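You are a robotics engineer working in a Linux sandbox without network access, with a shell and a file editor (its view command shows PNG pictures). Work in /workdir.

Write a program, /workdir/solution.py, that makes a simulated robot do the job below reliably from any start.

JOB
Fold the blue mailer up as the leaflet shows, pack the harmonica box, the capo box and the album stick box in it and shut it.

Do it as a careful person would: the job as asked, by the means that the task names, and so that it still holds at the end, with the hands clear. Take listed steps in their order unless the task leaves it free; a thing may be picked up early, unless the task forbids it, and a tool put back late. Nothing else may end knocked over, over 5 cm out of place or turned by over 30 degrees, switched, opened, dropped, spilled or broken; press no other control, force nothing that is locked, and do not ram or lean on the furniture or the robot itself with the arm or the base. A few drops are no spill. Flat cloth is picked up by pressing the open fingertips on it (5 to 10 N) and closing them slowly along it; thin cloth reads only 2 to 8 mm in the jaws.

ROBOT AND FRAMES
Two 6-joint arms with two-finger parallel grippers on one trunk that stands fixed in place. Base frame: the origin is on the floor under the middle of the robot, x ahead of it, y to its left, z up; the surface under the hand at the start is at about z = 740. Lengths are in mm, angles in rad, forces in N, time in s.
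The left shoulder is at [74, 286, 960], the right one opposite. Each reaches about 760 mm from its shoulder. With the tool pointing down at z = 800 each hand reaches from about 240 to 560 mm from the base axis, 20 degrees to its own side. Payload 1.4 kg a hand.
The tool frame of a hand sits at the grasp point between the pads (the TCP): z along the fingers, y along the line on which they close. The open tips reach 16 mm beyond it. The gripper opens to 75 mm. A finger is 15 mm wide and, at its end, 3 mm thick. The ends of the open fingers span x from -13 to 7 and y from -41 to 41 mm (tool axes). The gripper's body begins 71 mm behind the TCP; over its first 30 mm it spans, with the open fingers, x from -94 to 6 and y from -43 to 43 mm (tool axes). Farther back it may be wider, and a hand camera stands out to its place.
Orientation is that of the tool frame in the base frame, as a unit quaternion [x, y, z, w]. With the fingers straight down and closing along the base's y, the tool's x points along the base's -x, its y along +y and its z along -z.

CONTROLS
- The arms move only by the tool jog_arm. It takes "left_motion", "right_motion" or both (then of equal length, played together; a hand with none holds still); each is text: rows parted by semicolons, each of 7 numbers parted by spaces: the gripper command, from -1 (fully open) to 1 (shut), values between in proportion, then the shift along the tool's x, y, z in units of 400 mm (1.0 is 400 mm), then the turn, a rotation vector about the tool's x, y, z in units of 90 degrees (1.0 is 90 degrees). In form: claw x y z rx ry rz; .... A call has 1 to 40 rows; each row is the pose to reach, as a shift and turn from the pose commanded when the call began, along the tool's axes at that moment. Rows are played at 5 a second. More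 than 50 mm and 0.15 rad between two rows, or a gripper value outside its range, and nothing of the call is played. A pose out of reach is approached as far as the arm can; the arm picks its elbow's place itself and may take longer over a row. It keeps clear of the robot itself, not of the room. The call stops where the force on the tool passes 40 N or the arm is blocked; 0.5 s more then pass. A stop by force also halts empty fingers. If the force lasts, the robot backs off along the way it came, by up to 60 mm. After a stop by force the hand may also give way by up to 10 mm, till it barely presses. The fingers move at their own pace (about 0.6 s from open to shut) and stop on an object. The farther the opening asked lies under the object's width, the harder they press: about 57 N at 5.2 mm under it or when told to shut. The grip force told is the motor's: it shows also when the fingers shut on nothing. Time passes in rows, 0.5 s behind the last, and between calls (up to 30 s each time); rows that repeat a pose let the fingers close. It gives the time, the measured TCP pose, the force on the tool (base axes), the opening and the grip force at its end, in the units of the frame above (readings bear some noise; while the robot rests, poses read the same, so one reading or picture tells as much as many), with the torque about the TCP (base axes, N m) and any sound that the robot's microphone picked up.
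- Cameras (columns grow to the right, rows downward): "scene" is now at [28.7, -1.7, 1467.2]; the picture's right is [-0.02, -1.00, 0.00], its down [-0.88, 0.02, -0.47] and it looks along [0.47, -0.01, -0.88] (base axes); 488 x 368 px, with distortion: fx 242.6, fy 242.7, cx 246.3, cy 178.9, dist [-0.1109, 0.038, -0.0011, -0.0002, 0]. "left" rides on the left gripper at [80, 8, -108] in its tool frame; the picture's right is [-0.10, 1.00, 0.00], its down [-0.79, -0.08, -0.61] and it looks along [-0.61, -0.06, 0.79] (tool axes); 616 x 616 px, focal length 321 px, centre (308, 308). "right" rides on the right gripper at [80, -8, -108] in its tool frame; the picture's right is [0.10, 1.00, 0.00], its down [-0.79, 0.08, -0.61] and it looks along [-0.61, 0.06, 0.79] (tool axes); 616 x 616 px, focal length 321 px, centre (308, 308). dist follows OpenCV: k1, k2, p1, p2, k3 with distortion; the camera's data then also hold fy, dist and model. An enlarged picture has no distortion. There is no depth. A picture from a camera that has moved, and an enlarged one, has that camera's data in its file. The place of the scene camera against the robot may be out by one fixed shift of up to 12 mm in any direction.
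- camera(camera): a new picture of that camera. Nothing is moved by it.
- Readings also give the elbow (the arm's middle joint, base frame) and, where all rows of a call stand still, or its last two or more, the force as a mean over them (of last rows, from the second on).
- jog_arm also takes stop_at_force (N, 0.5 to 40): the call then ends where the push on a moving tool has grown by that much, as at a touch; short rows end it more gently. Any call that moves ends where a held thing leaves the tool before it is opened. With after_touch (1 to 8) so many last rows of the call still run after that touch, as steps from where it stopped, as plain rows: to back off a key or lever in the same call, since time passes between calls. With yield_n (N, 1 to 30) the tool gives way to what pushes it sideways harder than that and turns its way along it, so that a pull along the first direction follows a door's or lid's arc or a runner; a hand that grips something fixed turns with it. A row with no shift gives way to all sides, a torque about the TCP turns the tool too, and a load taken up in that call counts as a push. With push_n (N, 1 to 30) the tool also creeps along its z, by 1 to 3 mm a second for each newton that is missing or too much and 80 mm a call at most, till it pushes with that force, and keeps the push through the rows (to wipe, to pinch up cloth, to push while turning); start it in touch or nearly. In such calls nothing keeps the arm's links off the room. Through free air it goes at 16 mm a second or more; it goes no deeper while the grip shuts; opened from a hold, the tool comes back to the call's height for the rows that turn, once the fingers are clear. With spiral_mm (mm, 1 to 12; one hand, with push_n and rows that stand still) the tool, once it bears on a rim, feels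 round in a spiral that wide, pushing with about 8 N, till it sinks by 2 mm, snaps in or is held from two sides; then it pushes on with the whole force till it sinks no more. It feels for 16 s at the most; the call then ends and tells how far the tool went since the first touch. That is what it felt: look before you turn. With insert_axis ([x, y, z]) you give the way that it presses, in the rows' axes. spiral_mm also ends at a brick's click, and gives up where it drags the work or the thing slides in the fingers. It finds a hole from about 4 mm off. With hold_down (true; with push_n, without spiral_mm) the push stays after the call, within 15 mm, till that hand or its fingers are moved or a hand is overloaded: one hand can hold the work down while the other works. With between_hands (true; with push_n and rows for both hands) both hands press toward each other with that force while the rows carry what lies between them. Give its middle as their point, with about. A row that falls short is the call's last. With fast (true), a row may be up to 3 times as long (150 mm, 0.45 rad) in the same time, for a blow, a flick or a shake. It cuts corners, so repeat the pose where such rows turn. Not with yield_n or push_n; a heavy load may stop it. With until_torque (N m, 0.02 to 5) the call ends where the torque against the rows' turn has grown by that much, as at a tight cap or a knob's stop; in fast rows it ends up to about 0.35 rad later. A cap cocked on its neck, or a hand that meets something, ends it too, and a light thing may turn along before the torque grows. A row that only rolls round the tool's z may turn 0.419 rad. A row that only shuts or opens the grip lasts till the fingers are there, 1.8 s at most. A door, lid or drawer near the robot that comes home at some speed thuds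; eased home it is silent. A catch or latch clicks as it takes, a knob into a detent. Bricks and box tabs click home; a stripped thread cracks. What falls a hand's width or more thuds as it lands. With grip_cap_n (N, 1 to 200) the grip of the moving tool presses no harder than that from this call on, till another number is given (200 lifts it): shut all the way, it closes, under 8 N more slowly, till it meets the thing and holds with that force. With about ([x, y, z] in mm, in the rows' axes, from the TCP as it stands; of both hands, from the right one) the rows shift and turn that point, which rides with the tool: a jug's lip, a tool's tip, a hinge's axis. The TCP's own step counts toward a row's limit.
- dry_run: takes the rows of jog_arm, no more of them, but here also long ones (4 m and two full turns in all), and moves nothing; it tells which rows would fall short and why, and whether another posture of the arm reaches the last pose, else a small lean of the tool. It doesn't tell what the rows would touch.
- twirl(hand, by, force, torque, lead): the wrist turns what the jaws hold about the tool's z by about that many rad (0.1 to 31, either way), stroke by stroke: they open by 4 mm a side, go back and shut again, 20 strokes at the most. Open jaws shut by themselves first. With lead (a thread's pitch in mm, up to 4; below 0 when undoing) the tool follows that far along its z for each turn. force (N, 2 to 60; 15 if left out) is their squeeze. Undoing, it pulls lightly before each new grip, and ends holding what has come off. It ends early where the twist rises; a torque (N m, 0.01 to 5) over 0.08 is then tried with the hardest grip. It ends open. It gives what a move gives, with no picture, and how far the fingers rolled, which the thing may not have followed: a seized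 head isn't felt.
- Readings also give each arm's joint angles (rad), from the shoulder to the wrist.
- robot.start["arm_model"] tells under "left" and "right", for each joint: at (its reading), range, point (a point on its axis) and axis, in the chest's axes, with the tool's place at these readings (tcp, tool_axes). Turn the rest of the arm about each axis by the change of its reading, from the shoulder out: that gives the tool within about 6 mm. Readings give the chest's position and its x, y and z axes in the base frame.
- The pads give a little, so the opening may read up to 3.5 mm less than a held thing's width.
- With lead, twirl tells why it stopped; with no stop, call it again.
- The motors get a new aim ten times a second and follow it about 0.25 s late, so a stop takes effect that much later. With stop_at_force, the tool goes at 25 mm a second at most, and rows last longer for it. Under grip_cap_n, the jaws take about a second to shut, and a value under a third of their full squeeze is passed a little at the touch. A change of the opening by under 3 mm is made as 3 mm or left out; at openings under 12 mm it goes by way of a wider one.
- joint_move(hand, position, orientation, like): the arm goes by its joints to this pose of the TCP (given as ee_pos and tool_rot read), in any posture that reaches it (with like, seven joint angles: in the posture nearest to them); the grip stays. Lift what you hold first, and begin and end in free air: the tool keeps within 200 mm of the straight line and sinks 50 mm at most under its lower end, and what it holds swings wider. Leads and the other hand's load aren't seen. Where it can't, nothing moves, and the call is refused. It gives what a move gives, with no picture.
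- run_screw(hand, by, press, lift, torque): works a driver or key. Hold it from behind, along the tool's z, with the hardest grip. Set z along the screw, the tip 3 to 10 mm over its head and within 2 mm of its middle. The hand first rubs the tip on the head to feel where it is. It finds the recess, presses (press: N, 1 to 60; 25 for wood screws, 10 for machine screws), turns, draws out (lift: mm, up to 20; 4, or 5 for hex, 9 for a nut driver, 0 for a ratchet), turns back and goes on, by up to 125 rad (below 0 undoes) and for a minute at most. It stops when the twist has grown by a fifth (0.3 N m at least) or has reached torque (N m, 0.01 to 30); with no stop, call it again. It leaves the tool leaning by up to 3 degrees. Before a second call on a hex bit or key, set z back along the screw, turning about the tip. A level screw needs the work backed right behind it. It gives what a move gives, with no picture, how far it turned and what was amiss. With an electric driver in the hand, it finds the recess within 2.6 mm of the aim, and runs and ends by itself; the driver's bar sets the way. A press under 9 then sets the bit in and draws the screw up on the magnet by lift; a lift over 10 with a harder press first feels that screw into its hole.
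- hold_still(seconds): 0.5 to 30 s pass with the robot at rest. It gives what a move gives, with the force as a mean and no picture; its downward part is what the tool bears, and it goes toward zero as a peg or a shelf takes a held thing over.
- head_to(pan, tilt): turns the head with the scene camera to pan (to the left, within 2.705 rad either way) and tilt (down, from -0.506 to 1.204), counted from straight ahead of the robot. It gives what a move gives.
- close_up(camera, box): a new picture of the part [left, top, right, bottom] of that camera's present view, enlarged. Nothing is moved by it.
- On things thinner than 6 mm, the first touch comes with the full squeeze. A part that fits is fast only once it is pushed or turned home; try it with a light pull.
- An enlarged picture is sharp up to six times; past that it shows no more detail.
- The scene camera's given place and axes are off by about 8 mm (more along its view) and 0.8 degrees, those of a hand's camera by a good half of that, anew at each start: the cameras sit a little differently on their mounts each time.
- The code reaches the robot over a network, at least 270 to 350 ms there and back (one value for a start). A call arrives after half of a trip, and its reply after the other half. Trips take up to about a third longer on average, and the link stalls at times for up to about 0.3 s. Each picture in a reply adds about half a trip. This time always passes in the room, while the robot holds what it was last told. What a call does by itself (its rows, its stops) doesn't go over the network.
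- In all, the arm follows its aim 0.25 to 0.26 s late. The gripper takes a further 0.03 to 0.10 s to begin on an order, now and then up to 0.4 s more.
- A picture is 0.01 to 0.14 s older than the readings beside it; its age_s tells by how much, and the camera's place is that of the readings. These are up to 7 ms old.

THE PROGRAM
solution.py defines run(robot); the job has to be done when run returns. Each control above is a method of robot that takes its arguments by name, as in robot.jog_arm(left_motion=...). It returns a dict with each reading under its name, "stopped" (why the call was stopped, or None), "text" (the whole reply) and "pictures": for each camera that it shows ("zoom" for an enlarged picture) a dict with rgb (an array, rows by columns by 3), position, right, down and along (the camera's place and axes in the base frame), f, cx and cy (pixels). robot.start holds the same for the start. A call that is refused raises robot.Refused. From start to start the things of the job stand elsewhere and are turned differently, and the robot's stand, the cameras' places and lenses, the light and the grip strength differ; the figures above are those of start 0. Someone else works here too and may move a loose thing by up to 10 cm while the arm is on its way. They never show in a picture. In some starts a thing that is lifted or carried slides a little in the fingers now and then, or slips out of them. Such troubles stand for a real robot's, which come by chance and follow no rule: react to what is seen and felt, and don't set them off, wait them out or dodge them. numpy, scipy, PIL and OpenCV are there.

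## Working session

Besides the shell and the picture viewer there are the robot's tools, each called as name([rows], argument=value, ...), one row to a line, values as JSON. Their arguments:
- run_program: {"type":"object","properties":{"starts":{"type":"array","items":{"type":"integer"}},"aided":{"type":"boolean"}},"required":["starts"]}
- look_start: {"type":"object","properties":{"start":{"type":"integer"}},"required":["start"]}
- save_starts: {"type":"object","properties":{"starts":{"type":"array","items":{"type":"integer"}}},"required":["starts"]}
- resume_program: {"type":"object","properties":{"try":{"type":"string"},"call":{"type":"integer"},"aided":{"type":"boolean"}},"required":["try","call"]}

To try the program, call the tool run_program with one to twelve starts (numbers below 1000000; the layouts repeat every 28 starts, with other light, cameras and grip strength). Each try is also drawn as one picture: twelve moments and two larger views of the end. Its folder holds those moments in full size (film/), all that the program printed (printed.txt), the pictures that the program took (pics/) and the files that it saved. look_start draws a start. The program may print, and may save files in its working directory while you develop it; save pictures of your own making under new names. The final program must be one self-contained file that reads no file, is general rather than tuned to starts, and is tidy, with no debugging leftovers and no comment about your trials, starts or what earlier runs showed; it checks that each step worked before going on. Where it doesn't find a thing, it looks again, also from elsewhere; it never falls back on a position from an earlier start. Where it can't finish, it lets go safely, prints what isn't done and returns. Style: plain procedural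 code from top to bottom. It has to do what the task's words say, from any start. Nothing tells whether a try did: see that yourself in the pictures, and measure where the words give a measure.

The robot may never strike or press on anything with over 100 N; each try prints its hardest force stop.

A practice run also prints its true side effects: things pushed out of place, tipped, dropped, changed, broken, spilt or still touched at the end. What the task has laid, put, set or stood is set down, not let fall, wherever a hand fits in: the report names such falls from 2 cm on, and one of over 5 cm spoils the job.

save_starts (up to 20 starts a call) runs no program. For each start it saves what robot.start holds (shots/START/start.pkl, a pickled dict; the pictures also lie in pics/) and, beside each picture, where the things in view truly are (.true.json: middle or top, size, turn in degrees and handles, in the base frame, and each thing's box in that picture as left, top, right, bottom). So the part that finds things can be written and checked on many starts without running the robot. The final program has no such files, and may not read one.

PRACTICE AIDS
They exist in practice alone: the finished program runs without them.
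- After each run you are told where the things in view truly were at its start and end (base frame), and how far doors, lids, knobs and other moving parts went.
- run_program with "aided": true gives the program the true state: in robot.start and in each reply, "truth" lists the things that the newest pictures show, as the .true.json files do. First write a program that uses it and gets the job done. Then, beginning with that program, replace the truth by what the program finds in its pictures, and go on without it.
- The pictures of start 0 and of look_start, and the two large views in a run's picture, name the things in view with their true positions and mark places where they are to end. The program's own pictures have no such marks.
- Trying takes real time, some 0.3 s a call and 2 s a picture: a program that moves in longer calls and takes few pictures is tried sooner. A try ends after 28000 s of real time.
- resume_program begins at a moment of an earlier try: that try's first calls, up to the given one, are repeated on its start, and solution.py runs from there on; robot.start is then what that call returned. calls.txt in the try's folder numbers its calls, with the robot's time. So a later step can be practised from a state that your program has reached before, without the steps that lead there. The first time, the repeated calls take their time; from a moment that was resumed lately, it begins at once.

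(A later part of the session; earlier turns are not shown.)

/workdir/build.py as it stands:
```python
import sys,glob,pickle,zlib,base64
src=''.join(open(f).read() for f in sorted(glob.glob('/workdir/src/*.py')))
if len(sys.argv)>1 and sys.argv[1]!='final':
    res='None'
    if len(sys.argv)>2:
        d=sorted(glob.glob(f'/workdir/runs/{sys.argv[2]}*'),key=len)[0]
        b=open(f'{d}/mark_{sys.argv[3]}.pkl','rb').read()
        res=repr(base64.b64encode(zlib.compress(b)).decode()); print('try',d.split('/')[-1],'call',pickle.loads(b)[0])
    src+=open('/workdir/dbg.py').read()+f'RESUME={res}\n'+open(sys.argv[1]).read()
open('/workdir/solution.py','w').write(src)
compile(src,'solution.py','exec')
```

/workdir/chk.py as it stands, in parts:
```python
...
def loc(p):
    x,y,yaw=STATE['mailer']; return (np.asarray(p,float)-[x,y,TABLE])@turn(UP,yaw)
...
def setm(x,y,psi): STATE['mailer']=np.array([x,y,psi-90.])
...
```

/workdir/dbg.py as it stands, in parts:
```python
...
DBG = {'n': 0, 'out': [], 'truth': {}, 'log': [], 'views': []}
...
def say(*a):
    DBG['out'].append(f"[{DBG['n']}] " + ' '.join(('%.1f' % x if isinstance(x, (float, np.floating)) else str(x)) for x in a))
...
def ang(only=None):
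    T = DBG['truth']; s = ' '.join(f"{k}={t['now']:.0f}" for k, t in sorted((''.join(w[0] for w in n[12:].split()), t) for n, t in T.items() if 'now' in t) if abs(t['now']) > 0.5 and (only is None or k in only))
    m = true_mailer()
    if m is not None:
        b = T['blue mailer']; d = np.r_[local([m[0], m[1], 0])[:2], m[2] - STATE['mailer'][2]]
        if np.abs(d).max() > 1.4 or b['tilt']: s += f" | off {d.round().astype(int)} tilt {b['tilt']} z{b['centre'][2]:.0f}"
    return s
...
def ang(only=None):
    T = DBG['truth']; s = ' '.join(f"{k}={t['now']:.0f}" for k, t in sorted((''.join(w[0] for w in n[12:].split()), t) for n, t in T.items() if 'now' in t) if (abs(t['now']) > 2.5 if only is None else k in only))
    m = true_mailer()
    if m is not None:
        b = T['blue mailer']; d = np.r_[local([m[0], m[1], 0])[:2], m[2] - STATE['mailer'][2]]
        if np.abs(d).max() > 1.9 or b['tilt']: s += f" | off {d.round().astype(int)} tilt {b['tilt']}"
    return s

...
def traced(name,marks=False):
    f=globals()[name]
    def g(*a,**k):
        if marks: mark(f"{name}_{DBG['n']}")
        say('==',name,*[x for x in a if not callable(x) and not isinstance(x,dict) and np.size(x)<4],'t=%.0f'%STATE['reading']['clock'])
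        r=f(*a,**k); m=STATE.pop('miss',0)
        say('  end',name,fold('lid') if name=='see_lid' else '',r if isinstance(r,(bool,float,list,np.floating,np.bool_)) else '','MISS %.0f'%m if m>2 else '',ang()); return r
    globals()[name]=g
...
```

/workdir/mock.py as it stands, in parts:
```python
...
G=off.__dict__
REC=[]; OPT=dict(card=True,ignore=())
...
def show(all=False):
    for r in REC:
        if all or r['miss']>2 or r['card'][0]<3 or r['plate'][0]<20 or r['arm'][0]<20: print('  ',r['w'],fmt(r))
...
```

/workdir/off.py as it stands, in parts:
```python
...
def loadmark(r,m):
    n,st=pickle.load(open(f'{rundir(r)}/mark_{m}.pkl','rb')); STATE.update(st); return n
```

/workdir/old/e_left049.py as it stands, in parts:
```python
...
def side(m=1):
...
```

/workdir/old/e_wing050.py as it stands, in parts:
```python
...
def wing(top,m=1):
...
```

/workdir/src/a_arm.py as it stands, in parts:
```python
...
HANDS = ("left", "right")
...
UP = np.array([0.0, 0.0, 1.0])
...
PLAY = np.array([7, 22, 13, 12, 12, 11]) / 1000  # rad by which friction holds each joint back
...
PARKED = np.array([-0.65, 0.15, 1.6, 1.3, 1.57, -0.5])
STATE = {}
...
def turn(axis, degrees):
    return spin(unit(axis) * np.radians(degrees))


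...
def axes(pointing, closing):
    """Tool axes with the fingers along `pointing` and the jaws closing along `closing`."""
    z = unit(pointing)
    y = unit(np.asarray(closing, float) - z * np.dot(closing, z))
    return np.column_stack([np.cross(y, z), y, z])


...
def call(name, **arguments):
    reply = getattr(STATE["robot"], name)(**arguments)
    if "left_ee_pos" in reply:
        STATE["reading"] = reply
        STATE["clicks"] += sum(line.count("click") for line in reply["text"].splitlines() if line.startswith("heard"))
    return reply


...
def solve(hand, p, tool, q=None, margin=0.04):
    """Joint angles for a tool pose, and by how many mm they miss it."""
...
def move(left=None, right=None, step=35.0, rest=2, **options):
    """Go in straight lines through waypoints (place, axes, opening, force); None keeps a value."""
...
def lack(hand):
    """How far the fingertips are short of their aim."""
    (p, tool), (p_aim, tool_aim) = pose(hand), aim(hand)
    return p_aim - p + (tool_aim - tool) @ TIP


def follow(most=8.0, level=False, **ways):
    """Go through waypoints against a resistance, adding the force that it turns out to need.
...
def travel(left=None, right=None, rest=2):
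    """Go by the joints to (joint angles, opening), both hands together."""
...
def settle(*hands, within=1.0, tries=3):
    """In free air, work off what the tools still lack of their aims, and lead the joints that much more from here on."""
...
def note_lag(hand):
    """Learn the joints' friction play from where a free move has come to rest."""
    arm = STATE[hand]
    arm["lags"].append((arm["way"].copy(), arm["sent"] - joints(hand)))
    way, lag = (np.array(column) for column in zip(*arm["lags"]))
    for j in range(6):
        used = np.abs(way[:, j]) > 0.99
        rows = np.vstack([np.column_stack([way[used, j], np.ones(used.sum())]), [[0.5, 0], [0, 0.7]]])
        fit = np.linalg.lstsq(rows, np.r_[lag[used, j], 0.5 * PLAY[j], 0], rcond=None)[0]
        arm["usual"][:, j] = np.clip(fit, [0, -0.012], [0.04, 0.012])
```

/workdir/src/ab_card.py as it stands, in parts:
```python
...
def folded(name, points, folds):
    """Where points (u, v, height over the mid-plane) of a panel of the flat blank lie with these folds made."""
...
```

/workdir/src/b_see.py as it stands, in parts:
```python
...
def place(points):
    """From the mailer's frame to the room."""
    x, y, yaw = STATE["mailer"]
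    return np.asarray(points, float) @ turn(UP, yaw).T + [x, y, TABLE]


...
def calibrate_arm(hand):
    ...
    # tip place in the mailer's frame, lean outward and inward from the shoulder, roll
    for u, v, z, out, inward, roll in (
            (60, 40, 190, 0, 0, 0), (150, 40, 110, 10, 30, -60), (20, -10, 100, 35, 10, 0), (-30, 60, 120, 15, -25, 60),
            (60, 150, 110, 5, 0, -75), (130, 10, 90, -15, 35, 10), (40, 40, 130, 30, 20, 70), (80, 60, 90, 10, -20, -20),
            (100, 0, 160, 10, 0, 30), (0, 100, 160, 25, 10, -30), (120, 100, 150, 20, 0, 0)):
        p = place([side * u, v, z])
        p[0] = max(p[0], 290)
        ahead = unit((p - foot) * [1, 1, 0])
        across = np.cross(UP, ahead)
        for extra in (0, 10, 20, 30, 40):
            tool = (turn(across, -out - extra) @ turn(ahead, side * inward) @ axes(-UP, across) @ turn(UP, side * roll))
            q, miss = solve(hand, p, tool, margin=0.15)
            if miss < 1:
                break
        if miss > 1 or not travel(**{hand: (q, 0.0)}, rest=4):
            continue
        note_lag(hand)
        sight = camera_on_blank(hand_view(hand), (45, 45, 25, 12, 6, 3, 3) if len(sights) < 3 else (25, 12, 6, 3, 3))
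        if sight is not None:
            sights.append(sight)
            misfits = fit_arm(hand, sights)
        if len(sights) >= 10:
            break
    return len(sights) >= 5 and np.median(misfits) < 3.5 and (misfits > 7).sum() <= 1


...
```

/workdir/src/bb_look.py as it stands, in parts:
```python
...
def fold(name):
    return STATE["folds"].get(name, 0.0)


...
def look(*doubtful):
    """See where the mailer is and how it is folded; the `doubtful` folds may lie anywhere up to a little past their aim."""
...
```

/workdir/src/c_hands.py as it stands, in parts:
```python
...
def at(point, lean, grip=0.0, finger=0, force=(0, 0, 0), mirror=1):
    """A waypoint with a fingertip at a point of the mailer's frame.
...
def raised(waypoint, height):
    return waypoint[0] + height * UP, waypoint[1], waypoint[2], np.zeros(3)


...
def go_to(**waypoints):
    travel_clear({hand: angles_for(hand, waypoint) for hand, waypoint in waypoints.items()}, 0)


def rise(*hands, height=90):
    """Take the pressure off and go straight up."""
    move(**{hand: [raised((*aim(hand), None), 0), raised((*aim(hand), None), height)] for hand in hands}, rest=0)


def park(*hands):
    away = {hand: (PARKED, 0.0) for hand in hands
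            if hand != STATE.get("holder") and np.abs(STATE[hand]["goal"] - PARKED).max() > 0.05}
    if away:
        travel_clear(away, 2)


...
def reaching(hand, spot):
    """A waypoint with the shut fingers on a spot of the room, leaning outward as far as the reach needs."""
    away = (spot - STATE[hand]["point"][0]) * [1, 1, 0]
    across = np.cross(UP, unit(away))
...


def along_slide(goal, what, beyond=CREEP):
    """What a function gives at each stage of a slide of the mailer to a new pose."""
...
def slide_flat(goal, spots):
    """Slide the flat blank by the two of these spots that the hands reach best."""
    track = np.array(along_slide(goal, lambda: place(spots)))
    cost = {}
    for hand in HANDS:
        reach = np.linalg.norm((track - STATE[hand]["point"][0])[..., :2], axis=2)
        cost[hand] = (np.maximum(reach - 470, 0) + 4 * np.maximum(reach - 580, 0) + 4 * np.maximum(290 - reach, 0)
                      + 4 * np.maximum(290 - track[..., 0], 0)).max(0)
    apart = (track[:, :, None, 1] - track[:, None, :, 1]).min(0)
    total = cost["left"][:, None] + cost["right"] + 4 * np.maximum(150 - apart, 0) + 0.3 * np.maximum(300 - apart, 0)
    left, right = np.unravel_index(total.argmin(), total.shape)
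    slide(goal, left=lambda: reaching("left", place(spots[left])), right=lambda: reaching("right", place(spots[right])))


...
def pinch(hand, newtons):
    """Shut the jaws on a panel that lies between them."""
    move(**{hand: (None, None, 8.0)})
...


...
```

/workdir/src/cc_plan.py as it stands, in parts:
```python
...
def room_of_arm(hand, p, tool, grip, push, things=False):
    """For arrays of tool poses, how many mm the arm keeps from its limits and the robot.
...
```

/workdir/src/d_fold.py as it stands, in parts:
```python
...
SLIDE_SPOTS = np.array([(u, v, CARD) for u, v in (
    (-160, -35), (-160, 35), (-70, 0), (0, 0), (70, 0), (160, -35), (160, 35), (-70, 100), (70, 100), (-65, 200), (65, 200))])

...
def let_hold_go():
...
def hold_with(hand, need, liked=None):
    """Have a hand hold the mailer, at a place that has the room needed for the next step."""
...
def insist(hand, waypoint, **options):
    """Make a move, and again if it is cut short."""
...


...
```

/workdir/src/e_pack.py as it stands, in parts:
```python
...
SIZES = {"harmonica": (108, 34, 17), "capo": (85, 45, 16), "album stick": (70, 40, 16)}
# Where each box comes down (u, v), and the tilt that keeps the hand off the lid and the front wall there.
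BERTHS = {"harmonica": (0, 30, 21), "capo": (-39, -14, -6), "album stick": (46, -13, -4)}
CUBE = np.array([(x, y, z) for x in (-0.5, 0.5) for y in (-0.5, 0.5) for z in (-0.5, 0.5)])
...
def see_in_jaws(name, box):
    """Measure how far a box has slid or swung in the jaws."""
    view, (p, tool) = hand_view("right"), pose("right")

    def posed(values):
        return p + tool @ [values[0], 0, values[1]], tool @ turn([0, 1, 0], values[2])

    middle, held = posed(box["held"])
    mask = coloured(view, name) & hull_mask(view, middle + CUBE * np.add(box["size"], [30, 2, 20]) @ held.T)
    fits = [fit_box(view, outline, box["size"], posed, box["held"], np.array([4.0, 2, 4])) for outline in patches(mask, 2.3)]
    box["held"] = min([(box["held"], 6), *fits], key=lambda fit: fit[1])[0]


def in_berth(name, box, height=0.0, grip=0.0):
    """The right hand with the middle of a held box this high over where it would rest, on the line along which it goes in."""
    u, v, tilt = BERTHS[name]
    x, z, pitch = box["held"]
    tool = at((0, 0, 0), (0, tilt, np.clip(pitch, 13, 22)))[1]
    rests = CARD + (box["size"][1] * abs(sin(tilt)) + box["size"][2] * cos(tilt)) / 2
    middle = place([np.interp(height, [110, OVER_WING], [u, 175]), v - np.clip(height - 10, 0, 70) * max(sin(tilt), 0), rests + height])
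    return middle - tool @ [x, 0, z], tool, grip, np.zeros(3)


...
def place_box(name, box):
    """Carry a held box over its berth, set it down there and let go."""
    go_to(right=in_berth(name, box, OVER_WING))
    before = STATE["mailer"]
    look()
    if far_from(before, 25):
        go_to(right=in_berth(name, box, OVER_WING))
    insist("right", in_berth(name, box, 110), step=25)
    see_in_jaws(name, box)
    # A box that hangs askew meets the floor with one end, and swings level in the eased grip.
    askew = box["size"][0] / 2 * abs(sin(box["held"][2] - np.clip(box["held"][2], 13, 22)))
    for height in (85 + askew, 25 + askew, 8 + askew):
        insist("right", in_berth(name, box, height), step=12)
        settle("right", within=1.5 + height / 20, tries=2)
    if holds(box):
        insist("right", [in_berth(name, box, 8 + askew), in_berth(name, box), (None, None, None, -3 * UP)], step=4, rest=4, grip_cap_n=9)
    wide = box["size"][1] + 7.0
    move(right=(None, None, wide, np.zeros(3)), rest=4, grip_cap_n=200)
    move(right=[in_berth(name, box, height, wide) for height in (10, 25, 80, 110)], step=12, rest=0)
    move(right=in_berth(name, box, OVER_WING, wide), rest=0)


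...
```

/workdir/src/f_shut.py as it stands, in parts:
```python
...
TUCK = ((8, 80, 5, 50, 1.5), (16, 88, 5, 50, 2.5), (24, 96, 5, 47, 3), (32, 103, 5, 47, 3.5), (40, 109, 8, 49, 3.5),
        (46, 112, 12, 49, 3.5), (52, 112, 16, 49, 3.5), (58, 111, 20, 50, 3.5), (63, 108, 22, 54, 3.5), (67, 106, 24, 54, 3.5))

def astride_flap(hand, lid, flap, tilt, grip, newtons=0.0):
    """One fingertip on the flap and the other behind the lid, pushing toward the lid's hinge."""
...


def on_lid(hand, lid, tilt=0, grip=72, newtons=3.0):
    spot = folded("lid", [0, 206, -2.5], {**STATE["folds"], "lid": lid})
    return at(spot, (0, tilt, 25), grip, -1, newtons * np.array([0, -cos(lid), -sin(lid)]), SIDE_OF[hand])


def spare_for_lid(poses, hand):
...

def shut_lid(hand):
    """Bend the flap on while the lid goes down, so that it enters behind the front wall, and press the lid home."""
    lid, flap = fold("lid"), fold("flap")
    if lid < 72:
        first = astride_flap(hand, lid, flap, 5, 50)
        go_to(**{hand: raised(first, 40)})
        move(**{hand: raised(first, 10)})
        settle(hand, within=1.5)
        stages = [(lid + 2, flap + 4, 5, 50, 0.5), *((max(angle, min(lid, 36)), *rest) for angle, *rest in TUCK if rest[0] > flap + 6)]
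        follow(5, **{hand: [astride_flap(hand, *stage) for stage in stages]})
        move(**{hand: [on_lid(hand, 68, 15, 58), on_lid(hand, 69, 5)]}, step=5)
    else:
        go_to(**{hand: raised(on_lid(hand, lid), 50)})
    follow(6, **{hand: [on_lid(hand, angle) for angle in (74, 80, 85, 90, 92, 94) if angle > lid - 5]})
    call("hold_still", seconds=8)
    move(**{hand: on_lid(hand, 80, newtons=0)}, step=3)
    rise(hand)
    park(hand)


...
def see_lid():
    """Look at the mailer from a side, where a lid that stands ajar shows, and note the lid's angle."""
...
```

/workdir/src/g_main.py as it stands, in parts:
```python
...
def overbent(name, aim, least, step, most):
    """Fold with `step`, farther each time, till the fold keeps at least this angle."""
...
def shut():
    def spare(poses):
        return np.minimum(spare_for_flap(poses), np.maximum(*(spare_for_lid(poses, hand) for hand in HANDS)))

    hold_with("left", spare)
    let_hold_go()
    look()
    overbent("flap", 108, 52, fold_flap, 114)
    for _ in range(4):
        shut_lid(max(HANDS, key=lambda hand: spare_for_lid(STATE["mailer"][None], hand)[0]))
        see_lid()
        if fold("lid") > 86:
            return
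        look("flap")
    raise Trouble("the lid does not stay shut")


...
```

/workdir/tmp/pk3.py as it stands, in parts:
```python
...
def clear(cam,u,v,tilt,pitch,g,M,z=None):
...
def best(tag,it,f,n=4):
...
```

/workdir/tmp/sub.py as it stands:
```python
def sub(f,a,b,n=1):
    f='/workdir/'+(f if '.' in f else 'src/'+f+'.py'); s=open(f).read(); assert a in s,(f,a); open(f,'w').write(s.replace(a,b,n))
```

```bash
cd /workdir && cp -r src old/src066b && cat > tmp/ed1.py <<'E'
exec(open('/workdir/tmp/sub.py').read())
# friction learning
sub('a_arm','''        used = np.abs(way[:, j]) > 0.99
''','''        used = (np.abs(way[:, j]) > 0.99) & (np.abs(lag[:, j] - way[:, j] * PLAY[j]) < 0.02)
''')
sub('b_see','''        across = np.cross(UP, ahead)
        for extra in (0, 10, 20, 30, 40):
            tool = (turn(across, -out - extra) @ turn(ahead, side * inward) @ axes(-UP, across) @ turn(UP, side * roll))
            q, miss = solve(hand, p, tool, margin=0.15)
            if miss < 1:
                break
        if miss > 1 or not travel(**{hand: (q, 0.0)}, rest=4):
            continue
''','''        across = np.cross(UP, ahead)
        for extra, back in ((0, 0), (10, 0), (20, 0), (20, 25), (30, 25), (30, 60), (30, 100)):
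            tool = turn(across, -out - extra) @ turn(ahead, side * inward) @ axes(-UP, across) @ turn(UP, side * roll)
            q, miss = solve(hand, p - back * ahead, tool, margin=0.15)
            if miss < 1 and q[2] > 0.7:
                break
        else:
            continue
        if not travel(**{hand: (q, 0.0)}, rest=4):
            continue
''')
# slides
sub('c_hands','''    """Slide the flat blank by the two of these spots that the hands reach best."""
    track = np.array(along_slide(goal, lambda: place(spots)))
    cost = {}
    for hand in HANDS:
        reach = np.linalg.norm((track - STATE[hand]["point"][0])[..., :2], axis=2)
        cost[hand] = (np.maximum(reach - 470, 0) + 4 * np.maximum(reach - 580, 0) + 4 * np.maximum(290 - reach, 0)
                      + 4 * np.maximum(290 - track[..., 0], 0)).max(0)
    apart = (track[:, :, None, 1] - track[:, None, :, 1]).min(0)
    total = cost["left"][:, None] + cost["right"] + 4 * np.maximum(150 - apart, 0) + 0.3 * np.maximum(300 - apart, 0)
    left, right = np.unravel_index(total.argmin(), total.shape)
''','''    """Slide the flat blank toward a pose, as far as the hands can, by the two of these spots that they reach best."""
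    for goal in np.linspace(goal, STATE["mailer"], 5)[:-1]:
        track = np.array(along_slide(goal, lambda: place(spots)))
        cost = {}
        for hand in HANDS:
            reach = np.linalg.norm((track - STATE[hand]["point"][0])[..., :2], axis=2)
            p, tool = map(np.array, zip(*(reaching(hand, spot)[:2] for spot in track.reshape(-1, 3))))
            spare = room_of_arm(hand, p, tool, 0, -35).reshape(reach.shape)
            cost[hand] = (np.maximum(reach - 470, 0) + 4 * np.maximum(290 - reach, 0) + 4 * np.maximum(290 - track[..., 0], 0)
                          + 20 * np.maximum(8 - spare, 0)).max(0)
        apart = (track[:, :, None, 1] - track[:, None, :, 1]).min(0)
        total = cost["left"][:, None] + cost["right"] + 4 * np.maximum(150 - apart, 0) + 0.3 * np.maximum(300 - apart, 0)
        if total.min() < 350:
            break
    left, right = np.unravel_index(total.argmin(), total.shape)
''')
sub('d_fold','''    (-160, -35), (-160, 35), (-70, 0), (0, 0), (70, 0), (160, -35), (160, 35), (-70, 100), (70, 100), (-65, 200), (65, 200))])''',
'''    (-160, -35), (-160, 35), (-70, 0), (0, 0), (70, 0), (160, -35), (160, 0), (160, 35), (-70, 100), (70, 100), (135, 95),
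    (-65, 200), (65, 200))])''')
# packing
sub('e_pack','''# Where each box comes down (u, v), and the tilt that keeps the hand off the lid and the front wall there.
BERTHS = {"harmonica": (0, 30, 21), "capo": (-39, -14, -6), "album stick": (46, -13, -4)}''',
'''# Where each box comes down (u, v), the tilt that keeps the hand off the lid and the front wall there,
# and how far it is then drawn to the left, out of the way of the lid's wing.
BERTHS = {"harmonica": (0, 30, 21, 0), "capo": (-39, -14, -6, 0), "album stick": (47, -13, -4, 8)}''')
sub('e_pack','''    box["held"] = min([(box["held"], 6), *fits], key=lambda fit: fit[1])[0]''',
'''    box["held"] = min([(box["held"], 6.5), *fits], key=lambda fit: fit[1] + 0.12 * np.abs(fit[0] - box["held"]).sum())[0]''')
sub('e_pack','''def in_berth(name, box, height=0.0, grip=0.0):''','''def in_berth(name, box, height=0.0, grip=0.0, drawn=False):''')
sub('e_pack','''    u, v, tilt = BERTHS[name]
''','''    u, v, tilt, draw = BERTHS[name]
    u -= draw * drawn
''')
sub('e_pack','''    wide = box["size"][1] + 7.0
''','''        insist("right", [in_berth(name, box), in_berth(name, box, 1, 0, True)], step=2, rest=3)
    wide = box["size"][1] + 7.0
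''')
sub('e_pack','''in_berth(name, box, height, wide) for height''','''in_berth(name, box, height, wide, True) for height''')
# lid
sub('f_shut','''(58, 111, 20, 50, 3.5), (63, 108, 22, 54, 3.5), (67, 106, 24, 54, 3.5))''',
'''(58, 111, 20, 50, 3.5), (63, 108, 22, 54, 3.5), (67, 106, 24, 54, 3.5),
        (70, 104, 25, 54, 3.5))''')
sub('f_shut','[0, 206, -2.5]','[0, 203, -2.5]')
sub('f_shut','''def shut_lid(hand):
    """Bend the flap on while the lid goes down, so that it enters behind the front wall, and press the lid home."""
    lid, flap = fold("lid"), fold("flap")
    if lid < 72:
        first = astride_flap(hand, lid, flap, 5, 50)
        go_to(**{hand: raised(first, 40)})
        move(**{hand: raised(first, 10)})
        settle(hand, within=1.5)
        stages = [(lid + 2, flap + 4, 5, 50, 0.5), *((max(angle, min(lid, 36)), *rest) for angle, *rest in TUCK if rest[0] > flap + 6)]
        follow(5, **{hand: [astride_flap(hand, *stage) for stage in stages]})
        move(**{hand: [on_lid(hand, 68, 15, 58), on_lid(hand, 69, 5)]}, step=5)
    else:
        go_to(**{hand: raised(on_lid(hand, lid), 50)})
    follow(6, **{hand: [on_lid(hand, angle) for angle in (74, 80, 85, 90, 92, 94) if angle > lid - 5]})
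    call("hold_still", seconds=8)
    move(**{hand: on_lid(hand, 80, newtons=0)}, step=3)
    rise(hand)
    park(hand)
''','''def tucking(hand):
    """The waypoints that tuck the flap in; the fingertip stays on the flap till the lid is really far enough down."""
    yield astride_flap(hand, fold("lid") + 2, fold("flap") + 4, 5, 50, 0.5)
    yield from (astride_flap(hand, *stage) for stage in TUCK if stage[1] > fold("flap") + 6)
    for _ in range(4):
        if lack(hand)[2] < -2.5:
            yield astride_flap(hand, *TUCK[-1])
    yield from (on_lid(hand, *stage) for stage in ((71, 21, 60), (73, 13, 66), (76, 5), (81,), (86,)))


def tuck_flap(hand):
    """Bend the flap on while the lid goes down, so that it enters behind the front wall."""
    first = astride_flap(hand, fold("lid"), fold("flap"), 5, 50)
    go_to(**{hand: raised(first, 40)})
    move(**{hand: raised(first, 10)})
    settle(hand, within=1.5)
    follow(9, **{hand: tucking(hand)})
    STATE["folds"]["lid"] = 86


def shut_lid(hand):
    """Bring the lid down and press it home."""
    if fold("lid") < 30:
        tuck_flap(hand)
    else:
        go_to(**{hand: raised(on_lid(hand, fold("lid")), 50)})
    follow(6, **{hand: [on_lid(hand, angle) for angle in (62, 68, 74, 80, 85, 90, 92, 94) if angle > fold("lid") - 2]})
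    call("hold_still", seconds=8)
    move(**{hand: on_lid(hand, 80, newtons=0)}, step=3)
    rise(hand)
    park(hand)


def on_hanging_flap(lid, flap, grip, u=64, radius=30):
    """The right hand's jaws round the flap of a half-shut lid, from its side."""
    spot = folded("flap", [u, 245.5 + radius, 0], {**STATE["folds"], "flap": flap, "lid": lid})
    return at(spot, (0, fold("back") + lid + flap - 270, 68), grip)


def tuck_flap_again():
    """Grip a flap that has stayed outside the front wall, bend it in and lead its edge behind the wall."""
    lid, flap = fold("lid"), fold("flap")
    go_to(right=on_hanging_flap(lid, flap, 56, 140, 40))
    settle("right", within=2)
    move(right=on_hanging_flap(lid, flap, 56), step=20)
    if pinch("right", 200):
        for lid, flap in ((lid - 4, flap + 10), (48, 85), (46, 100), (46, 114), (54, 112), (61, 109), (67, 105)):
            insist("right", on_hanging_flap(lid, flap, 0), rest=1)
        call("hold_still", seconds=4)
    move(right=on_hanging_flap(lid, flap, 14), rest=3)
    move(right=on_hanging_flap(lid, flap, 14, 140), step=15)
    park("right")
    STATE["folds"].update(lid=lid, flap=flap)
''')
sub('g_main','''    hold_with("left", spare)
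    let_hold_go()
    look()
    overbent("flap", 108, 52, fold_flap, 114)
    for _ in range(4):
        shut_lid(max(HANDS, key=lambda hand: spare_for_lid(STATE["mailer"][None], hand)[0]))
        see_lid()
        if fold("lid") > 86:
            return
        look("flap")
''','''    if fold("lid") < 30:
        hold_with("left", spare)
        let_hold_go()
        look()
        overbent("flap", 108, 52, fold_flap, 114)
    for _ in range(4):
        if 30 < fold("lid") < 66:
            look("flap")
            tuck_flap_again()
        shut_lid(max(HANDS, key=lambda hand: spare_for_lid(STATE["mailer"][None], hand)[0]))
        see_lid()
        if fold("lid") > 88:
            return
''')
E
python3 tmp/ed1.py; cat tmp/mk2.py | head -50; cat tmp/mk.py | head -70
```

```text
import sys,time; sys.path.insert(0,'/workdir'); sys.path.insert(0,'/workdir/tmp')
from mock import *
import mock
G['look']=lambda *a,**k:None; G['pinch']=lambda *a:True; G['motors']=G['joints']
loadmark('061','box'); print(STATE['mailer'],STATE['folds'])
for h in HANDS: STATE[h].update(goal=PARKED,sent=PARKED,grip=0.,force=np.zeros(3))
STATE['folds'].update({'left wing':2,'back':88,'front':88,'lid':0})
def sec(t):
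    print('--',t,STATE['mailer']+[0,0,90]); show(); REC.clear()
G['opening']=lambda h:STATE[h]['grip']
for M in ((370,35,-30),(340,95,-20)):
    setm(*M); t=time.time(); OPT['ignore']=('front',); G['take_hold']('right'); G['let_hold_go'](); print([r['w'] for r in REC],time.time()-t); sec('hold')
for h in HANDS:
    G['hold_with'](other(h),lambda p:G['spare_for_wing'](p,h),WORK_AT[h]); REC.clear(); print('spare',G['spare_for_wing'](STATE['mailer'][None],h))
    OPT['ignore']=(h+' wing','front'); G['fold_wing'](h,156); sec(h+' wing')
def spare(poses): return np.minimum(spare_for_flap(poses), np.maximum(*(spare_for_lid(poses, hand) for hand in HANDS)))
G['hold_with']('left',spare); G['let_hold_go'](); sec('hold'); print(spare_for_flap(STATE['mailer'][None]),[spare_for_lid(STATE['mailer'][None],h) for h in HANDS])
OPT['ignore']=('flap',); G['fold_flap'](108); sec('flap')
OPT['card']=False
G['shut_lid']('left'); sec('lid')
import sys,time; sys.path.insert(0,'/workdir'); sys.path.insert(0,'/workdir/tmp')
from mock import *
import mock
from top import parked
G['look']=lambda *a,**k:None; G['pinch']=lambda *a:True; G['motors']=G['joints']
OPT['card']=False
def wrap(n):
    f=G[n]
    def g(*a):
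        k=len(REC); M=STATE['mailer'].copy()
        if n=='roll_side': f(*a); r=True
        else: r=f(*a)
        if n=='slide_flat': STATE['mailer']=a[0].copy()
        R=REC[k:]; o=dict(miss=max(r['miss'] for r in R),**{k:min(r[k] for r in R) for k in ('plate','arm')})
        if o['miss']>3 or o['plate'][0]<18 or o['arm'][0]<18:
            w=lambda key,best:best(R,key=lambda r:r[key])['w']
            OUT.append(f"   {n} {a[0] if a and isinstance(a[0],str) else ''} ({M[0]:.0f},{M[1]:.0f},{M[2]+90:.0f}) "+(f"miss {o['miss']:.0f}@{w('miss',max)} " if o['miss']>3 else '')+(f"plate {o['plate'][0]:.0f} {o['plate'][1]}@{w('plate',min)} " if o['plate'][0]<18 else '')+(f"arm {o['arm'][0]:.0f} {o['arm'][1]}-{o['arm'][2]}@{w('arm',min)}" if o['arm'][0]<18 else ''))
        return r
    G[n]=g
OUT=[]
for n in ('slide_flat','loosen','lift_back_wall','raise_back_wall','carry_by_side','raise_front_wall','take_hold','let_hold_go2','fold_ear','right_back_wall','raise_side','roll_side','carry'):
    if n in G: wrap(n)
_cp=G['choose_pose']
def cp(needs,liked=None):
    now=STATE['mailer'].copy(); g,sp=_cp(needs,liked)
    if len(sys.argv)>2 and (g!=now).any(): OUT.append(f"   [{sys._getframe(1).f_code.co_name} ({now[0]:.0f},{now[1]:.0f},{now[2]+90:.0f})r{G['room_to_spare'](now[None])[0]:.0f}->({g[0]:.0f},{g[1]:.0f},{g[2]+90:.0f}) {sp:.0f}]")
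    return g,sp
G['choose_pose']=cp
def job(s):
    j=G['joints']; G['joints']=G['motors']=lambda h:np.array(STATE['reading'][h+'_joint angles'])[JOINTS]
    parked(s); G['joints']=G['motors']=j; m=STATE['mailer']; reset(m[0],m[1],m[2]+90); STATE.pop('holder',None); OUT.clear()
    try:
        G['fold_walls']()
        for h in HANDS: G['fold_ears'](h)
        for h in HANDS[::-1]: G['lock_side'](h)
    except Trouble as e: OUT.append('   TROUBLE '+str(e)+' '+str(REC[-1]['w'])+str(STATE['mailer'])+str([f.name+str(f.lineno) for f in __import__('traceback').extract_tb(e.__traceback__)][-5:]))
    return '\n'.join([f'start {s}']+OUT)
from multiprocessing import Pool
with Pool(2) as p:
    for r in p.imap(job,eval(sys.argv[1])): print(r,flush=True)
```

```bash
cd /workdir && cat > tmp/mk4.py <<'E'
import sys,time; sys.path.insert(0,'/workdir'); sys.path.insert(0,'/workdir/tmp')
from mock import *
import mock
G['look']=lambda *a,**k:None; G['pinch']=lambda *a:True; G['motors']=G['joints']
loadmark('066_start6','wings'); STATE.pop('holder',None)
for h in HANDS: STATE[h].update(goal=PARKED,sent=PARKED,grip=0.,force=np.zeros(3))
def sec(t):
    print('--',t,STATE['mailer']+[0,0,90]); show(); REC.clear()
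G['opening']=lambda h:STATE[h]['grip']
OPT['card']=False
for M in ((450,200,0),(405,243,6),(420,278,6)):
    setm(*M); STATE['folds'].update(lid=0,flap=56); G['shut_lid']('left'); sec('lid')
    STATE['folds'].update(lid=56,flap=62); G['tuck_flap_again'](); sec('again')
loadmark('066_start25','cal')
for h in HANDS: STATE[h].update(goal=PARKED,sent=PARKED,grip=0.,force=np.zeros(3))
_s=G['slide']
def sl(goal,**k): print('  slide to',goal+[0,0,90],[loc(f()[0]).round() for f in k.values()]); _s(goal,**k)
G['slide']=sl
for a,b in (((300,292,17),(320,290,30)),((319,295,29),(290,350,-15)),((303,319,-13),(310,320,30))):
    setm(*a); STATE['folds']={}; G['slide_flat'](np.array(b)-[0,0,90.],SLIDE_SPOTS); G['park'](*HANDS); sec('slide')
E
python3 tmp/mk4.py
```

```text
-- lid [450. 200.   0.]
-- again [450. 200.   0.]
-- lid [405. 243.   6.]
-- again [405. 243.   6.]
-- lid [420. 278.   6.]
-- again [420. 278.   6.]
  slide to [320. 290.  30.] [array([-65., 199.,  19.]), array([163., -38.,  18.])]
-- slide [320. 290.  30.]
  slide to [290. 350. -15.] [array([-70., 101.,  19.]), array([139.,  85.,  15.])]
-- slide [290. 350. -15.]
  slide to [310. 320.  30.] [array([-70., 101.,  19.]), array([165.,  34.,  18.])]
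-- slide [310. 320.  30.]
```

```bash
cd /workdir && cat > e2.py <<'E'
def experiment():
    STATE['stage']=8
    global shut_lid
    new=shut_lid; DBG['first']=True
    def old(hand):
        if not DBG.pop('first',0): return new(hand)
        lid, flap = fold("lid"), fold("flap")
        first = astride_flap(hand, lid, flap, 5, 50)
        go_to(**{hand: raised(first, 40)})
        move(**{hand: raised(first, 10)})
        settle(hand, within=1.5)
        stages = [(lid + 2, flap + 4, 5, 50, 0.5), *TUCK[:7]]
        follow(5, **{hand: [astride_flap(hand, *stage) for stage in stages]})
        move(**{hand: [on_lid(hand, 50, 15, 62), on_lid(hand, 55, 5)]}, step=5)
        follow(6, **{hand: [on_lid(hand, angle) for angle in (65,74, 80, 85, 90, 92, 94)]})
        call("hold_still", seconds=8)
        move(**{hand: on_lid(hand, 80, newtons=0)}, step=3)
        rise(hand); park(hand); say('old done',ang())
    if OLD: shut_lid=old
    traced('tuck_flap_again')
    shut(); print('done')
OLD=False
E
python3 build.py e2.py 066_start6 wings; (timeout 3000 python3 tmp/mk.py "[25,3,17,20]" > tmp/mk.out 2>&1 &)
```

```text
try 066_start6 call 809
```

resume_program(try="066_start6", call=809, aided=true)

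```text
start 6: the program ran to its end; ended at 1948 s after 70 calls; force stops 0; side effects: none; picture: runs/067_start6/film.png
truly, at the start (base frame, mm): blue mailer middle [363.0, 214.0, 741.0], turned -98.0 degrees; harmonica box middle [430.0, -303.0, 756.0], turned -135.0 degrees; blue mailer inside top [367.0, 213.0, 743.0], turned -98.0 degrees; capo box middle [379.0, -252.0, 756.0], turned -135.0 degrees; album stick box middle [328.0, -201.0, 756.0], turned -135.0 degrees; order board middle [379.0, -252.0, 744.0], turned -135.0 degrees; blue mailer right outer wall middle [344.0, 75.0, 741.0], turned to -0.0 degrees (shut 90.0, open 0.0); blue mailer right front ear middle [253.0, 101.0, 741.0], turned to -0.0 degrees (shut 90.0, open 0.0); blue mailer right wall top middle [339.0, 36.0, 741.0], turned to 0.0 degrees (shut 90.0, open 0.0); blue mailer front wall middle [268.0, 226.0, 741.0], turned to 0.0 degrees (shut 90.0, open 0.0); blue mailer right inner wall middle [334.0, -3.0, 741.0], turned to 0.0 degrees (shut 90.0, open 0.0); blue mailer right back ear middle [439.0, 76.0, 741.0], turned to 0.0 degrees (shut 90.0, open 0.0); blue mailer back wall middle [457.0, 201.0, 741.0], turned to -0.0 degrees (shut 90.0, open 0.0); blue mailer right lid wing middle [534.0, 70.0, 741.0], turned to 0.0 degrees (shut 90.0, open 0.0); blue mailer left front ear middle [286.0, 352.0, 741.0], turned to -0.0 degrees (shut 90.0, open 0.0); blue mailer left outer wall middle [381.0, 353.0, 741.0], turned to -0.0 degrees (shut 90.0, open 0.0)
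truly, at the end (base frame, mm): blue mailer middle [439.0, 206.0, 741.0], turned -91.0 degrees; harmonica box middle [476.0, 202.0, 751.0], turned -89.0 degrees; blue mailer inside top [443.0, 206.0, 743.0], turned -91.0 degrees; capo box middle [427.0, 239.0, 751.0], turned -90.0 degrees; album stick box middle [427.0, 157.0, 751.0], turned -91.0 degrees; blue mailer left wall top middle [440.0, 306.0, 815.0], turned to 85.5 degrees (shut 90.0, open 0.0); blue mailer left front ear middle [408.0, 306.0, 777.0], turned to 89.5 degrees (shut 90.0, open 0.0); blue mailer left outer wall middle [441.0, 309.0, 778.0], turned to 89.6 degrees (shut 90.0, open 0.0); blue mailer left inner wall middle [440.0, 302.0, 779.0], turned to 93.9 degrees (shut 90.0, open 0.0); blue mailer left lid wing middle [442.0, 296.0, 785.0], turned to 92.6 degrees (shut 90.0, open 0.0); blue mailer left back ear middle [472.0, 306.0, 776.0], turned to 89.5 degrees (shut 90.0, open 0.0); purple mini plug middle [492.0, 657.0, 754.0], turned 90.0 degrees; blue mailer front wall middle [380.0, 206.0, 778.0], turned to 89.4 degrees (shut 90.0, open 0.0); blue mailer tuck flap middle [383.0, 206.0, 777.0], turned to 88.1 degrees (shut 90.0, open 0.0); blue mailer lid middle [440.0, 206.0, 812.0], turned to 91.5 degrees (shut 90.0, open 0.0); order board middle [379.0, -252.0, 744.0], turned -135.0 degrees
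truly, parts that move: blue mailer right outer wall turns from 90 (shut) to 0 (open) degrees: -0 at the start, -0 to 90.4 on the way, 89.6 at the end; blue mailer right front ear turns from 90 (shut) to 0 (open) degrees: -0 at the start, -6.5 to 151.5 on the way, 89.5 at the end; blue mailer right wall top turns from 90 (shut) to 0 (open) degrees: 0 at the start, -2.8 to 91.4 on the way, 90.4 at the end; blue mailer front wall turns from 90 (shut) to 0 (open) degrees: 0 at the start, 0 to 138.2 on the way, 89.4 at the end; blue mailer right inner wall turns from 90 (shut) to 0 (open) degrees: 0 at the start, 0 to 134.4 on the way, 89 at the end; blue mailer right back ear turns from 90 (shut) to 0 (open) degrees: 0 at the start, -23.3 to 139.5 on the way, 89.5 at the end; blue mailer back wall turns from 90 (shut) to 0 (open) degrees: -0 at the start, -0 to 146.2 on the way, 90.8 at the end; blue mailer right lid wing turns from 90 (shut) to 0 (open) degrees: 0 at the start, -2.8 to 158 on the way, 93.7 at the end
done
```

```bash
cd /workdir; python3 tl.py 067_start6 848 875 l 066_start6 wings; cat tmp/mk.out; sed -i 's/^OLD=False/OLD=True/' e2.py; python3 build.py e2.py 066_start6 wings
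```

```text
848 off [ 1 -2  0] | l (-2 70 211.2) (-2 20 207.5) op50 lack(1 2 2) F(0 2 2) lid=2 flap=69
849 off [ 1 -2  0] | l (-2 61 195.3) (-2 11 191.6) op50 lack(1 3 2) F(-1 2 2) lid=5 flap=86
850 off [ 1 -2  0] | l (-2 50 184.7) (-2 -0 180.1) op50 lack(1 -2 -1) F(-1 2 4) lid=10 flap=95
851 off [ 1 -2  0] | l (-2 39 170.5) (-2 -8 165.8) op47 lack(1 -6 -3) F(-0 1 4) back=91 lid=16 flap=106
852 off [ 1 -3  0] | l (-2 33 154.2) (-2 -14 148.9) op47 lack(1 -8 -2) F(-1 1 3) lid=18 flap=119
853 off [ 1 -3  0] | l (-1 28 147.3) (-1 -18 139.3) op47 lack(0 -9 -8) F(-2 2 5) lid=23 flap=123
854 off [ 1 -3  0] | l (-1 23 138.6) (-1 -23 127.4) op48 lack(-0 -7 -8) F(-1 -0 5) lid=29 flap=126
855 off [ 1 -3  0] | l (-1 17 130.2) (-1 -28 115.9) op48 lack(0 -7 -6) F(-0 1 6) lid=36 flap=128
856 off [ 1 -4  0] | l (-1 10 119.6) (-1 -35 102.8) op48 lack(0 -3 -3) F(-2 0 6) lid=47 flap=126
857 off [ 1 -4  0] | l (-1 5 110.5) (-1 -44 91.2) op52 lack(-0 2 -0) F(-1 -1 6) lid=56 flap=120
858 off [ 1 -4  0] | l (-0 0 101.9) (-1 -48 81.3) op52 lack(-1 4 3) F(-2 -0 4) lid=66 flap=116
859 off [ 1 -4  0] | l (-0 -1 98.4) (-0 -49 77.1) op52 lack(-1 3 1) F(-2 -1 4) lid=70
860 off [ 1 -9  0] | l (-0 -3 89.6) (-0 -58 71.1) op58 lack(-1 8 12) F(0 -0 3) lid=78 flap=100
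861 off [  0 -12   0] | l (-0 -4 87.1) (-0 -69 75.6) op66 lack(0 11 12) F(0 -1 1) lid=81 flap=98
862 off [  0 -13   0] | l (-1 -2 87.0) (-1 -74 83.8) op72 lack(1 9 9) F(0 -1 0) 
863 off [  0 -13   0] | l (-1 -0 86.7) (-1 -73 88.7) op72 lack(1 6 4) F(-0 -2 1) 
864 off [  0 -13   0] | l (-1 -0 85.3) (-1 -72 87.5) op72 lack(1 4 -1) F(1 -1 3) 
865 off [  0 -13   0] | l (-2 -0 84.8) (-1 -72 86.9) op72 lack(1 4 1) F(0 -3 3) lid=83
866 off [  0 -13   0] | l (-1 0 76.4) (-1 -72 78.1) op72 lack(1 3 3) F(0 -1 4) lid=91 flap=88
867 off [  0 -13   0] | l (-1 0 76.4) (-1 -72 78.1) op72 lack(0 3 0) F(-1 -2 5) 
868 off [  0 -13   0] | l (-1 -0 75.9) (-1 -73 77.7) op72 lack(0 4 -2) F(-0 -2 6) 
869 off [  0 -13   0] | l (-1 -0 76.0) (-1 -72 77.7) op72 lack(0 3 -2) F(-1 -3 8) 
870 off [  0 -13   0] | l (-0 9 90.7) (-0 -63 90.6) op72 lack(-0 -4 2) F(-0 0 -1) 
871 off [  0 -13   0] | l (1 16 185.0) (1 -56 182.2) op72 lack(-2 -11 -1) F(0 0 -1) 
872 off [  0 -13   0] 
874 off [0 0 0] 
875 off [0 0 0] 
start 25
start 3
multiprocessing.pool.RemoteTraceback: 
"""
Traceback (most recent call last):
  File "/workdir/tmp/mk.py", line 31, in job
    parked(s); G['joints']=G['motors']=j; m=STATE['mailer']; reset(m[0],m[1],m[2]+90); STATE.pop('holder',None); OUT.clear()
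    ~~~~~~^^^
  File "/workdir/tmp/top.py", line 8, in parked
    loadmark(sorted(glob.glob(f'/workdir/runs/*_start{s}/mark_cal.pkl'))[-1].split('/')[-2],'cal'); return
             ~~~~~~~~~~~~~~~~~~~~~~~~~~~~~~~~~~~~~~~~~~~~~~~~~~~~~~~~~~~^^^^
IndexError: list index out of range
"""

The above exception was the direct cause of the following exception:

Traceback (most recent call last):
  File "/workdir/tmp/mk.py", line 40, in <module>
    for r in p.imap(job,eval(sys.argv[1])): print(r,flush=True)
             ~~~~~~^^^^^^^^^^^^^^^^^^^^^^^
IndexError: list index out of range
try 066_start6 call 809
```

resume_program(try="066_start6", call=809, aided=true)

```text
start 6: the program ran to its end; ended at 2153 s after 170 calls; force stops 0; side effects: none; picture: runs/068_start6/film.png
truly, at the start (base frame, mm): blue mailer middle [363.0, 214.0, 741.0], turned -98.0 degrees; harmonica box middle [430.0, -303.0, 756.0], turned -135.0 degrees; blue mailer inside top [367.0, 213.0, 743.0], turned -98.0 degrees; capo box middle [379.0, -252.0, 756.0], turned -135.0 degrees; album stick box middle [328.0, -201.0, 756.0], turned -135.0 degrees; order board middle [379.0, -252.0, 744.0], turned -135.0 degrees; blue mailer right outer wall middle [344.0, 75.0, 741.0], turned to -0.0 degrees (shut 90.0, open 0.0); blue mailer right front ear middle [253.0, 101.0, 741.0], turned to -0.0 degrees (shut 90.0, open 0.0); blue mailer right wall top middle [339.0, 36.0, 741.0], turned to 0.0 degrees (shut 90.0, open 0.0); blue mailer front wall middle [268.0, 226.0, 741.0], turned to 0.0 degrees (shut 90.0, open 0.0); blue mailer right inner wall middle [334.0, -3.0, 741.0], turned to 0.0 degrees (shut 90.0, open 0.0); blue mailer right back ear middle [439.0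, 76.0, 741.0], turned to 0.0 degrees (shut 90.0, open 0.0); blue mailer back wall middle [457.0, 201.0, 741.0], turned to -0.0 degrees (shut 90.0, open 0.0); blue mailer right lid wing middle [534.0, 70.0, 741.0], turned to 0.0 degrees (shut 90.0, open 0.0); blue mailer left front ear middle [286.0, 352.0, 741.0], turned to -0.0 degrees (shut 90.0, open 0.0); blue mailer left outer wall middle [381.0, 353.0, 741.0], turned to -0.0 degrees (shut 90.0, open 0.0)
truly, at the end (base frame, mm): blue mailer middle [256.0, 493.0, 741.0], turned 12.0 degrees; harmonica box middle [246.0, 527.0, 751.0], turned 12.0 degrees; blue mailer inside top [256.0, 497.0, 743.0], turned 12.0 degrees; capo box middle [221.0, 477.0, 751.0], turned 13.0 degrees; album stick box middle [300.0, 497.0, 751.0], turned 16.0 degrees; blue mailer tuck flap middle [259.0, 482.0, 928.0], turned to 60.8 degrees (shut 90.0, open 0.0); blue mailer lid middle [248.0, 532.0, 869.0], turned to 19.6 degrees (shut 90.0, open 0.0); blue mailer right lid wing middle [342.0, 526.0, 860.0], turned to 93.0 degrees (shut 90.0, open 0.0); blue mailer left lid wing middle [164.0, 488.0, 860.0], turned to 92.1 degrees (shut 90.0, open 0.0); blue mailer right wall top middle [354.0, 514.0, 815.0], turned to 90.0 degrees (shut 90.0, open 0.0); blue mailer left wall top middle [158.0, 472.0, 815.0], turned to 85.1 degrees (shut 90.0, open 0.0); blue mailer front wall middle [269.0, 435.0, 778.0], turned to 89.5 degrees (shut 90.0, open 0.0); blue mailer right inner wall middle [351.0, 513.0, 779.0], turned to 89.4 degrees (shut 90.0, open 0.0); blue mailer back wall middle [244.0, 551.0, 778.0], turned to 89.7 degrees (shut 90.0, open 0.0); blue mailer right back ear middle [347.0, 546.0, 777.0], turned to 89.5 degrees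 (shut 90.0, open 0.0); blue mailer left inner wall middle [162.0, 473.0, 779.0], turned to 94.4 degrees (shut 90.0, open 0.0)
truly, parts that move: blue mailer right outer wall turns from 90 (shut) to 0 (open) degrees: -0 at the start, -0 to 89.6 on the way, 89.6 at the end; blue mailer right front ear turns from 90 (shut) to 0 (open) degrees: -0 at the start, -0 to 89.5 on the way, 89.5 at the end; blue mailer right wall top turns from 90 (shut) to 0 (open) degrees: 0 at the start, 0 to 90.5 on the way, 90 at the end; blue mailer front wall turns from 90 (shut) to 0 (open) degrees: 0 at the start, 0 to 89.9 on the way, 89.5 at the end; blue mailer right inner wall turns from 90 (shut) to 0 (open) degrees: 0 at the start, 0 to 89.4 on the way, 89.4 at the end; blue mailer right back ear turns from 90 (shut) to 0 (open) degrees: 0 at the start, 0 to 89.5 on the way, 89.5 at the end; blue mailer back wall turns from 90 (shut) to 0 (open) degrees: -0 at the start, -0 to 91.1 on the way, 89.7 at the end; blue mailer right lid wing turns from 90 (shut) to 0 (open) degrees: 0 at the start, 0 to 93.7 on the way, 93 at the end
Traceback (most recent call last):
  File "solution.py", line 2283, in run
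    experiment()
    ~~~~~~~~~~^^
  File "solution.py", line 2390, in experiment
    shut(); print('done')
    ~~~~^^
  File "solution.py", line 2167, in shut
    raise Trouble("the lid does not stay shut")
<run_path>.Trouble: the lid does not stay shut
```

```bash
cd /workdir; grep -v STOP runs/068_start6/out.txt | cut -c1-170 | sed -n '8,45p'; n=$(grep -m1 "== tuck_flap_again" runs/068_start6/out.txt | sed 's/\[\([0-9]*\)\].*/\1/'); python3 tl.py 068_start6 $n $((n+20)) r 066_start6 wings
```

```text
[865]   >> stopped in row 4 (left hand): the held thing left the tool; the commanded pose is now the measured one
[866] old done bw=90 fw=90 l=11 liw=94 llw=92 low=90 lwt=85 riw=89 rlw=94 row=90 rwt=90 tf=53 | off [-289 -206  103] tilt 17
[866] == see_lid t=1926
[867] look q=18.3 (462,201,-1) err [ 207.8 -289.2 -104.5] 
[871]   >> stopped in row 18 (left hand): the held thing left the tool; the commanded pose is now the measured one
[871]   end see_lid 3   bw=90 fw=90 l=20 llw=92 lwt=85 rbe=90 riw=89 rlw=93 row=90 rwt=90 tf=61 | off [-286 -200  104] tilt 0
[871] == shut_lid left t=1938
[903]   end shut_lid    bw=90 fw=90 l=20 llw=92 lwt=85 rbe=90 riw=89 rlw=93 row=90 rwt=90 tf=61 | off [-286 -200  104] tilt 0
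[903] == see_lid t=1999
[904] look q=18.2 (460,197,-1) err [ 198.8 -288.8 -104.1] 
[908]   end see_lid 3   bw=90 fw=90 l=20 llw=92 lwt=85 rbe=90 riw=89 rlw=93 row=90 rwt=90 tf=61 | off [-288 -201  104] tilt 0
[908] == shut_lid left t=2011
[938]   end shut_lid    bw=90 fw=90 l=20 llw=92 lwt=85 rbe=90 riw=89 rlw=93 row=90 rwt=90 tf=61 | off [-288 -201  104] tilt 0
[938] == see_lid t=2070
[939] look q=18.0 (458,192,-2) err [ 196.6 -293.4 -104.7] 
[943]   end see_lid 3   bw=90 fw=90 l=20 llw=92 lwt=85 rbe=90 riw=89 rlw=93 row=90 rwt=90 tf=61 | off [-291 -202  105] tilt 0
[943] == shut_lid left t=2081
[974]   end shut_lid    bw=90 fw=90 l=20 llw=92 lwt=85 rbe=90 riw=89 rlw=93 row=90 rwt=90 tf=61 | off [-291 -202  105] tilt 0
[974] == see_lid t=2141
[975] look q=17.9 (456,187,-3) err [ 194.6 -297.9 -105.4] 
[979]   end see_lid 3   bw=90 fw=90 l=20 llw=92 lwt=85 rbe=90 riw=89 rlw=93 row=90 rwt=90 tf=61 | off [-293 -204  105] tilt 0
[979] Traceback (most recent call last):
  File "solution.py", line 2283, in run
    experiment()
    ~~~~~~~~~~^^
  File "solution.py", line 2390, in experiment
    shut(); print('done')
    ~~~~^^
  File "solution.py", line 2167, in shut
    raise Trouble("the lid does not stay shut")
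<run_path>.Trouble: the lid does not stay shut
Traceback (most recent call last):
  File "/workdir/tl.py", line 3, in <module>
    run,a,b=sys.argv[1],int(sys.argv[2]),int(sys.argv[3]); hands=[h for h in HANDS if h[0] in (sys.argv[4] if len(sys.argv)>4 else 'lr')]
                                         ~~~^^^^^^^^^^^^^
ValueError: invalid literal for int() with base 10: 'r'
```

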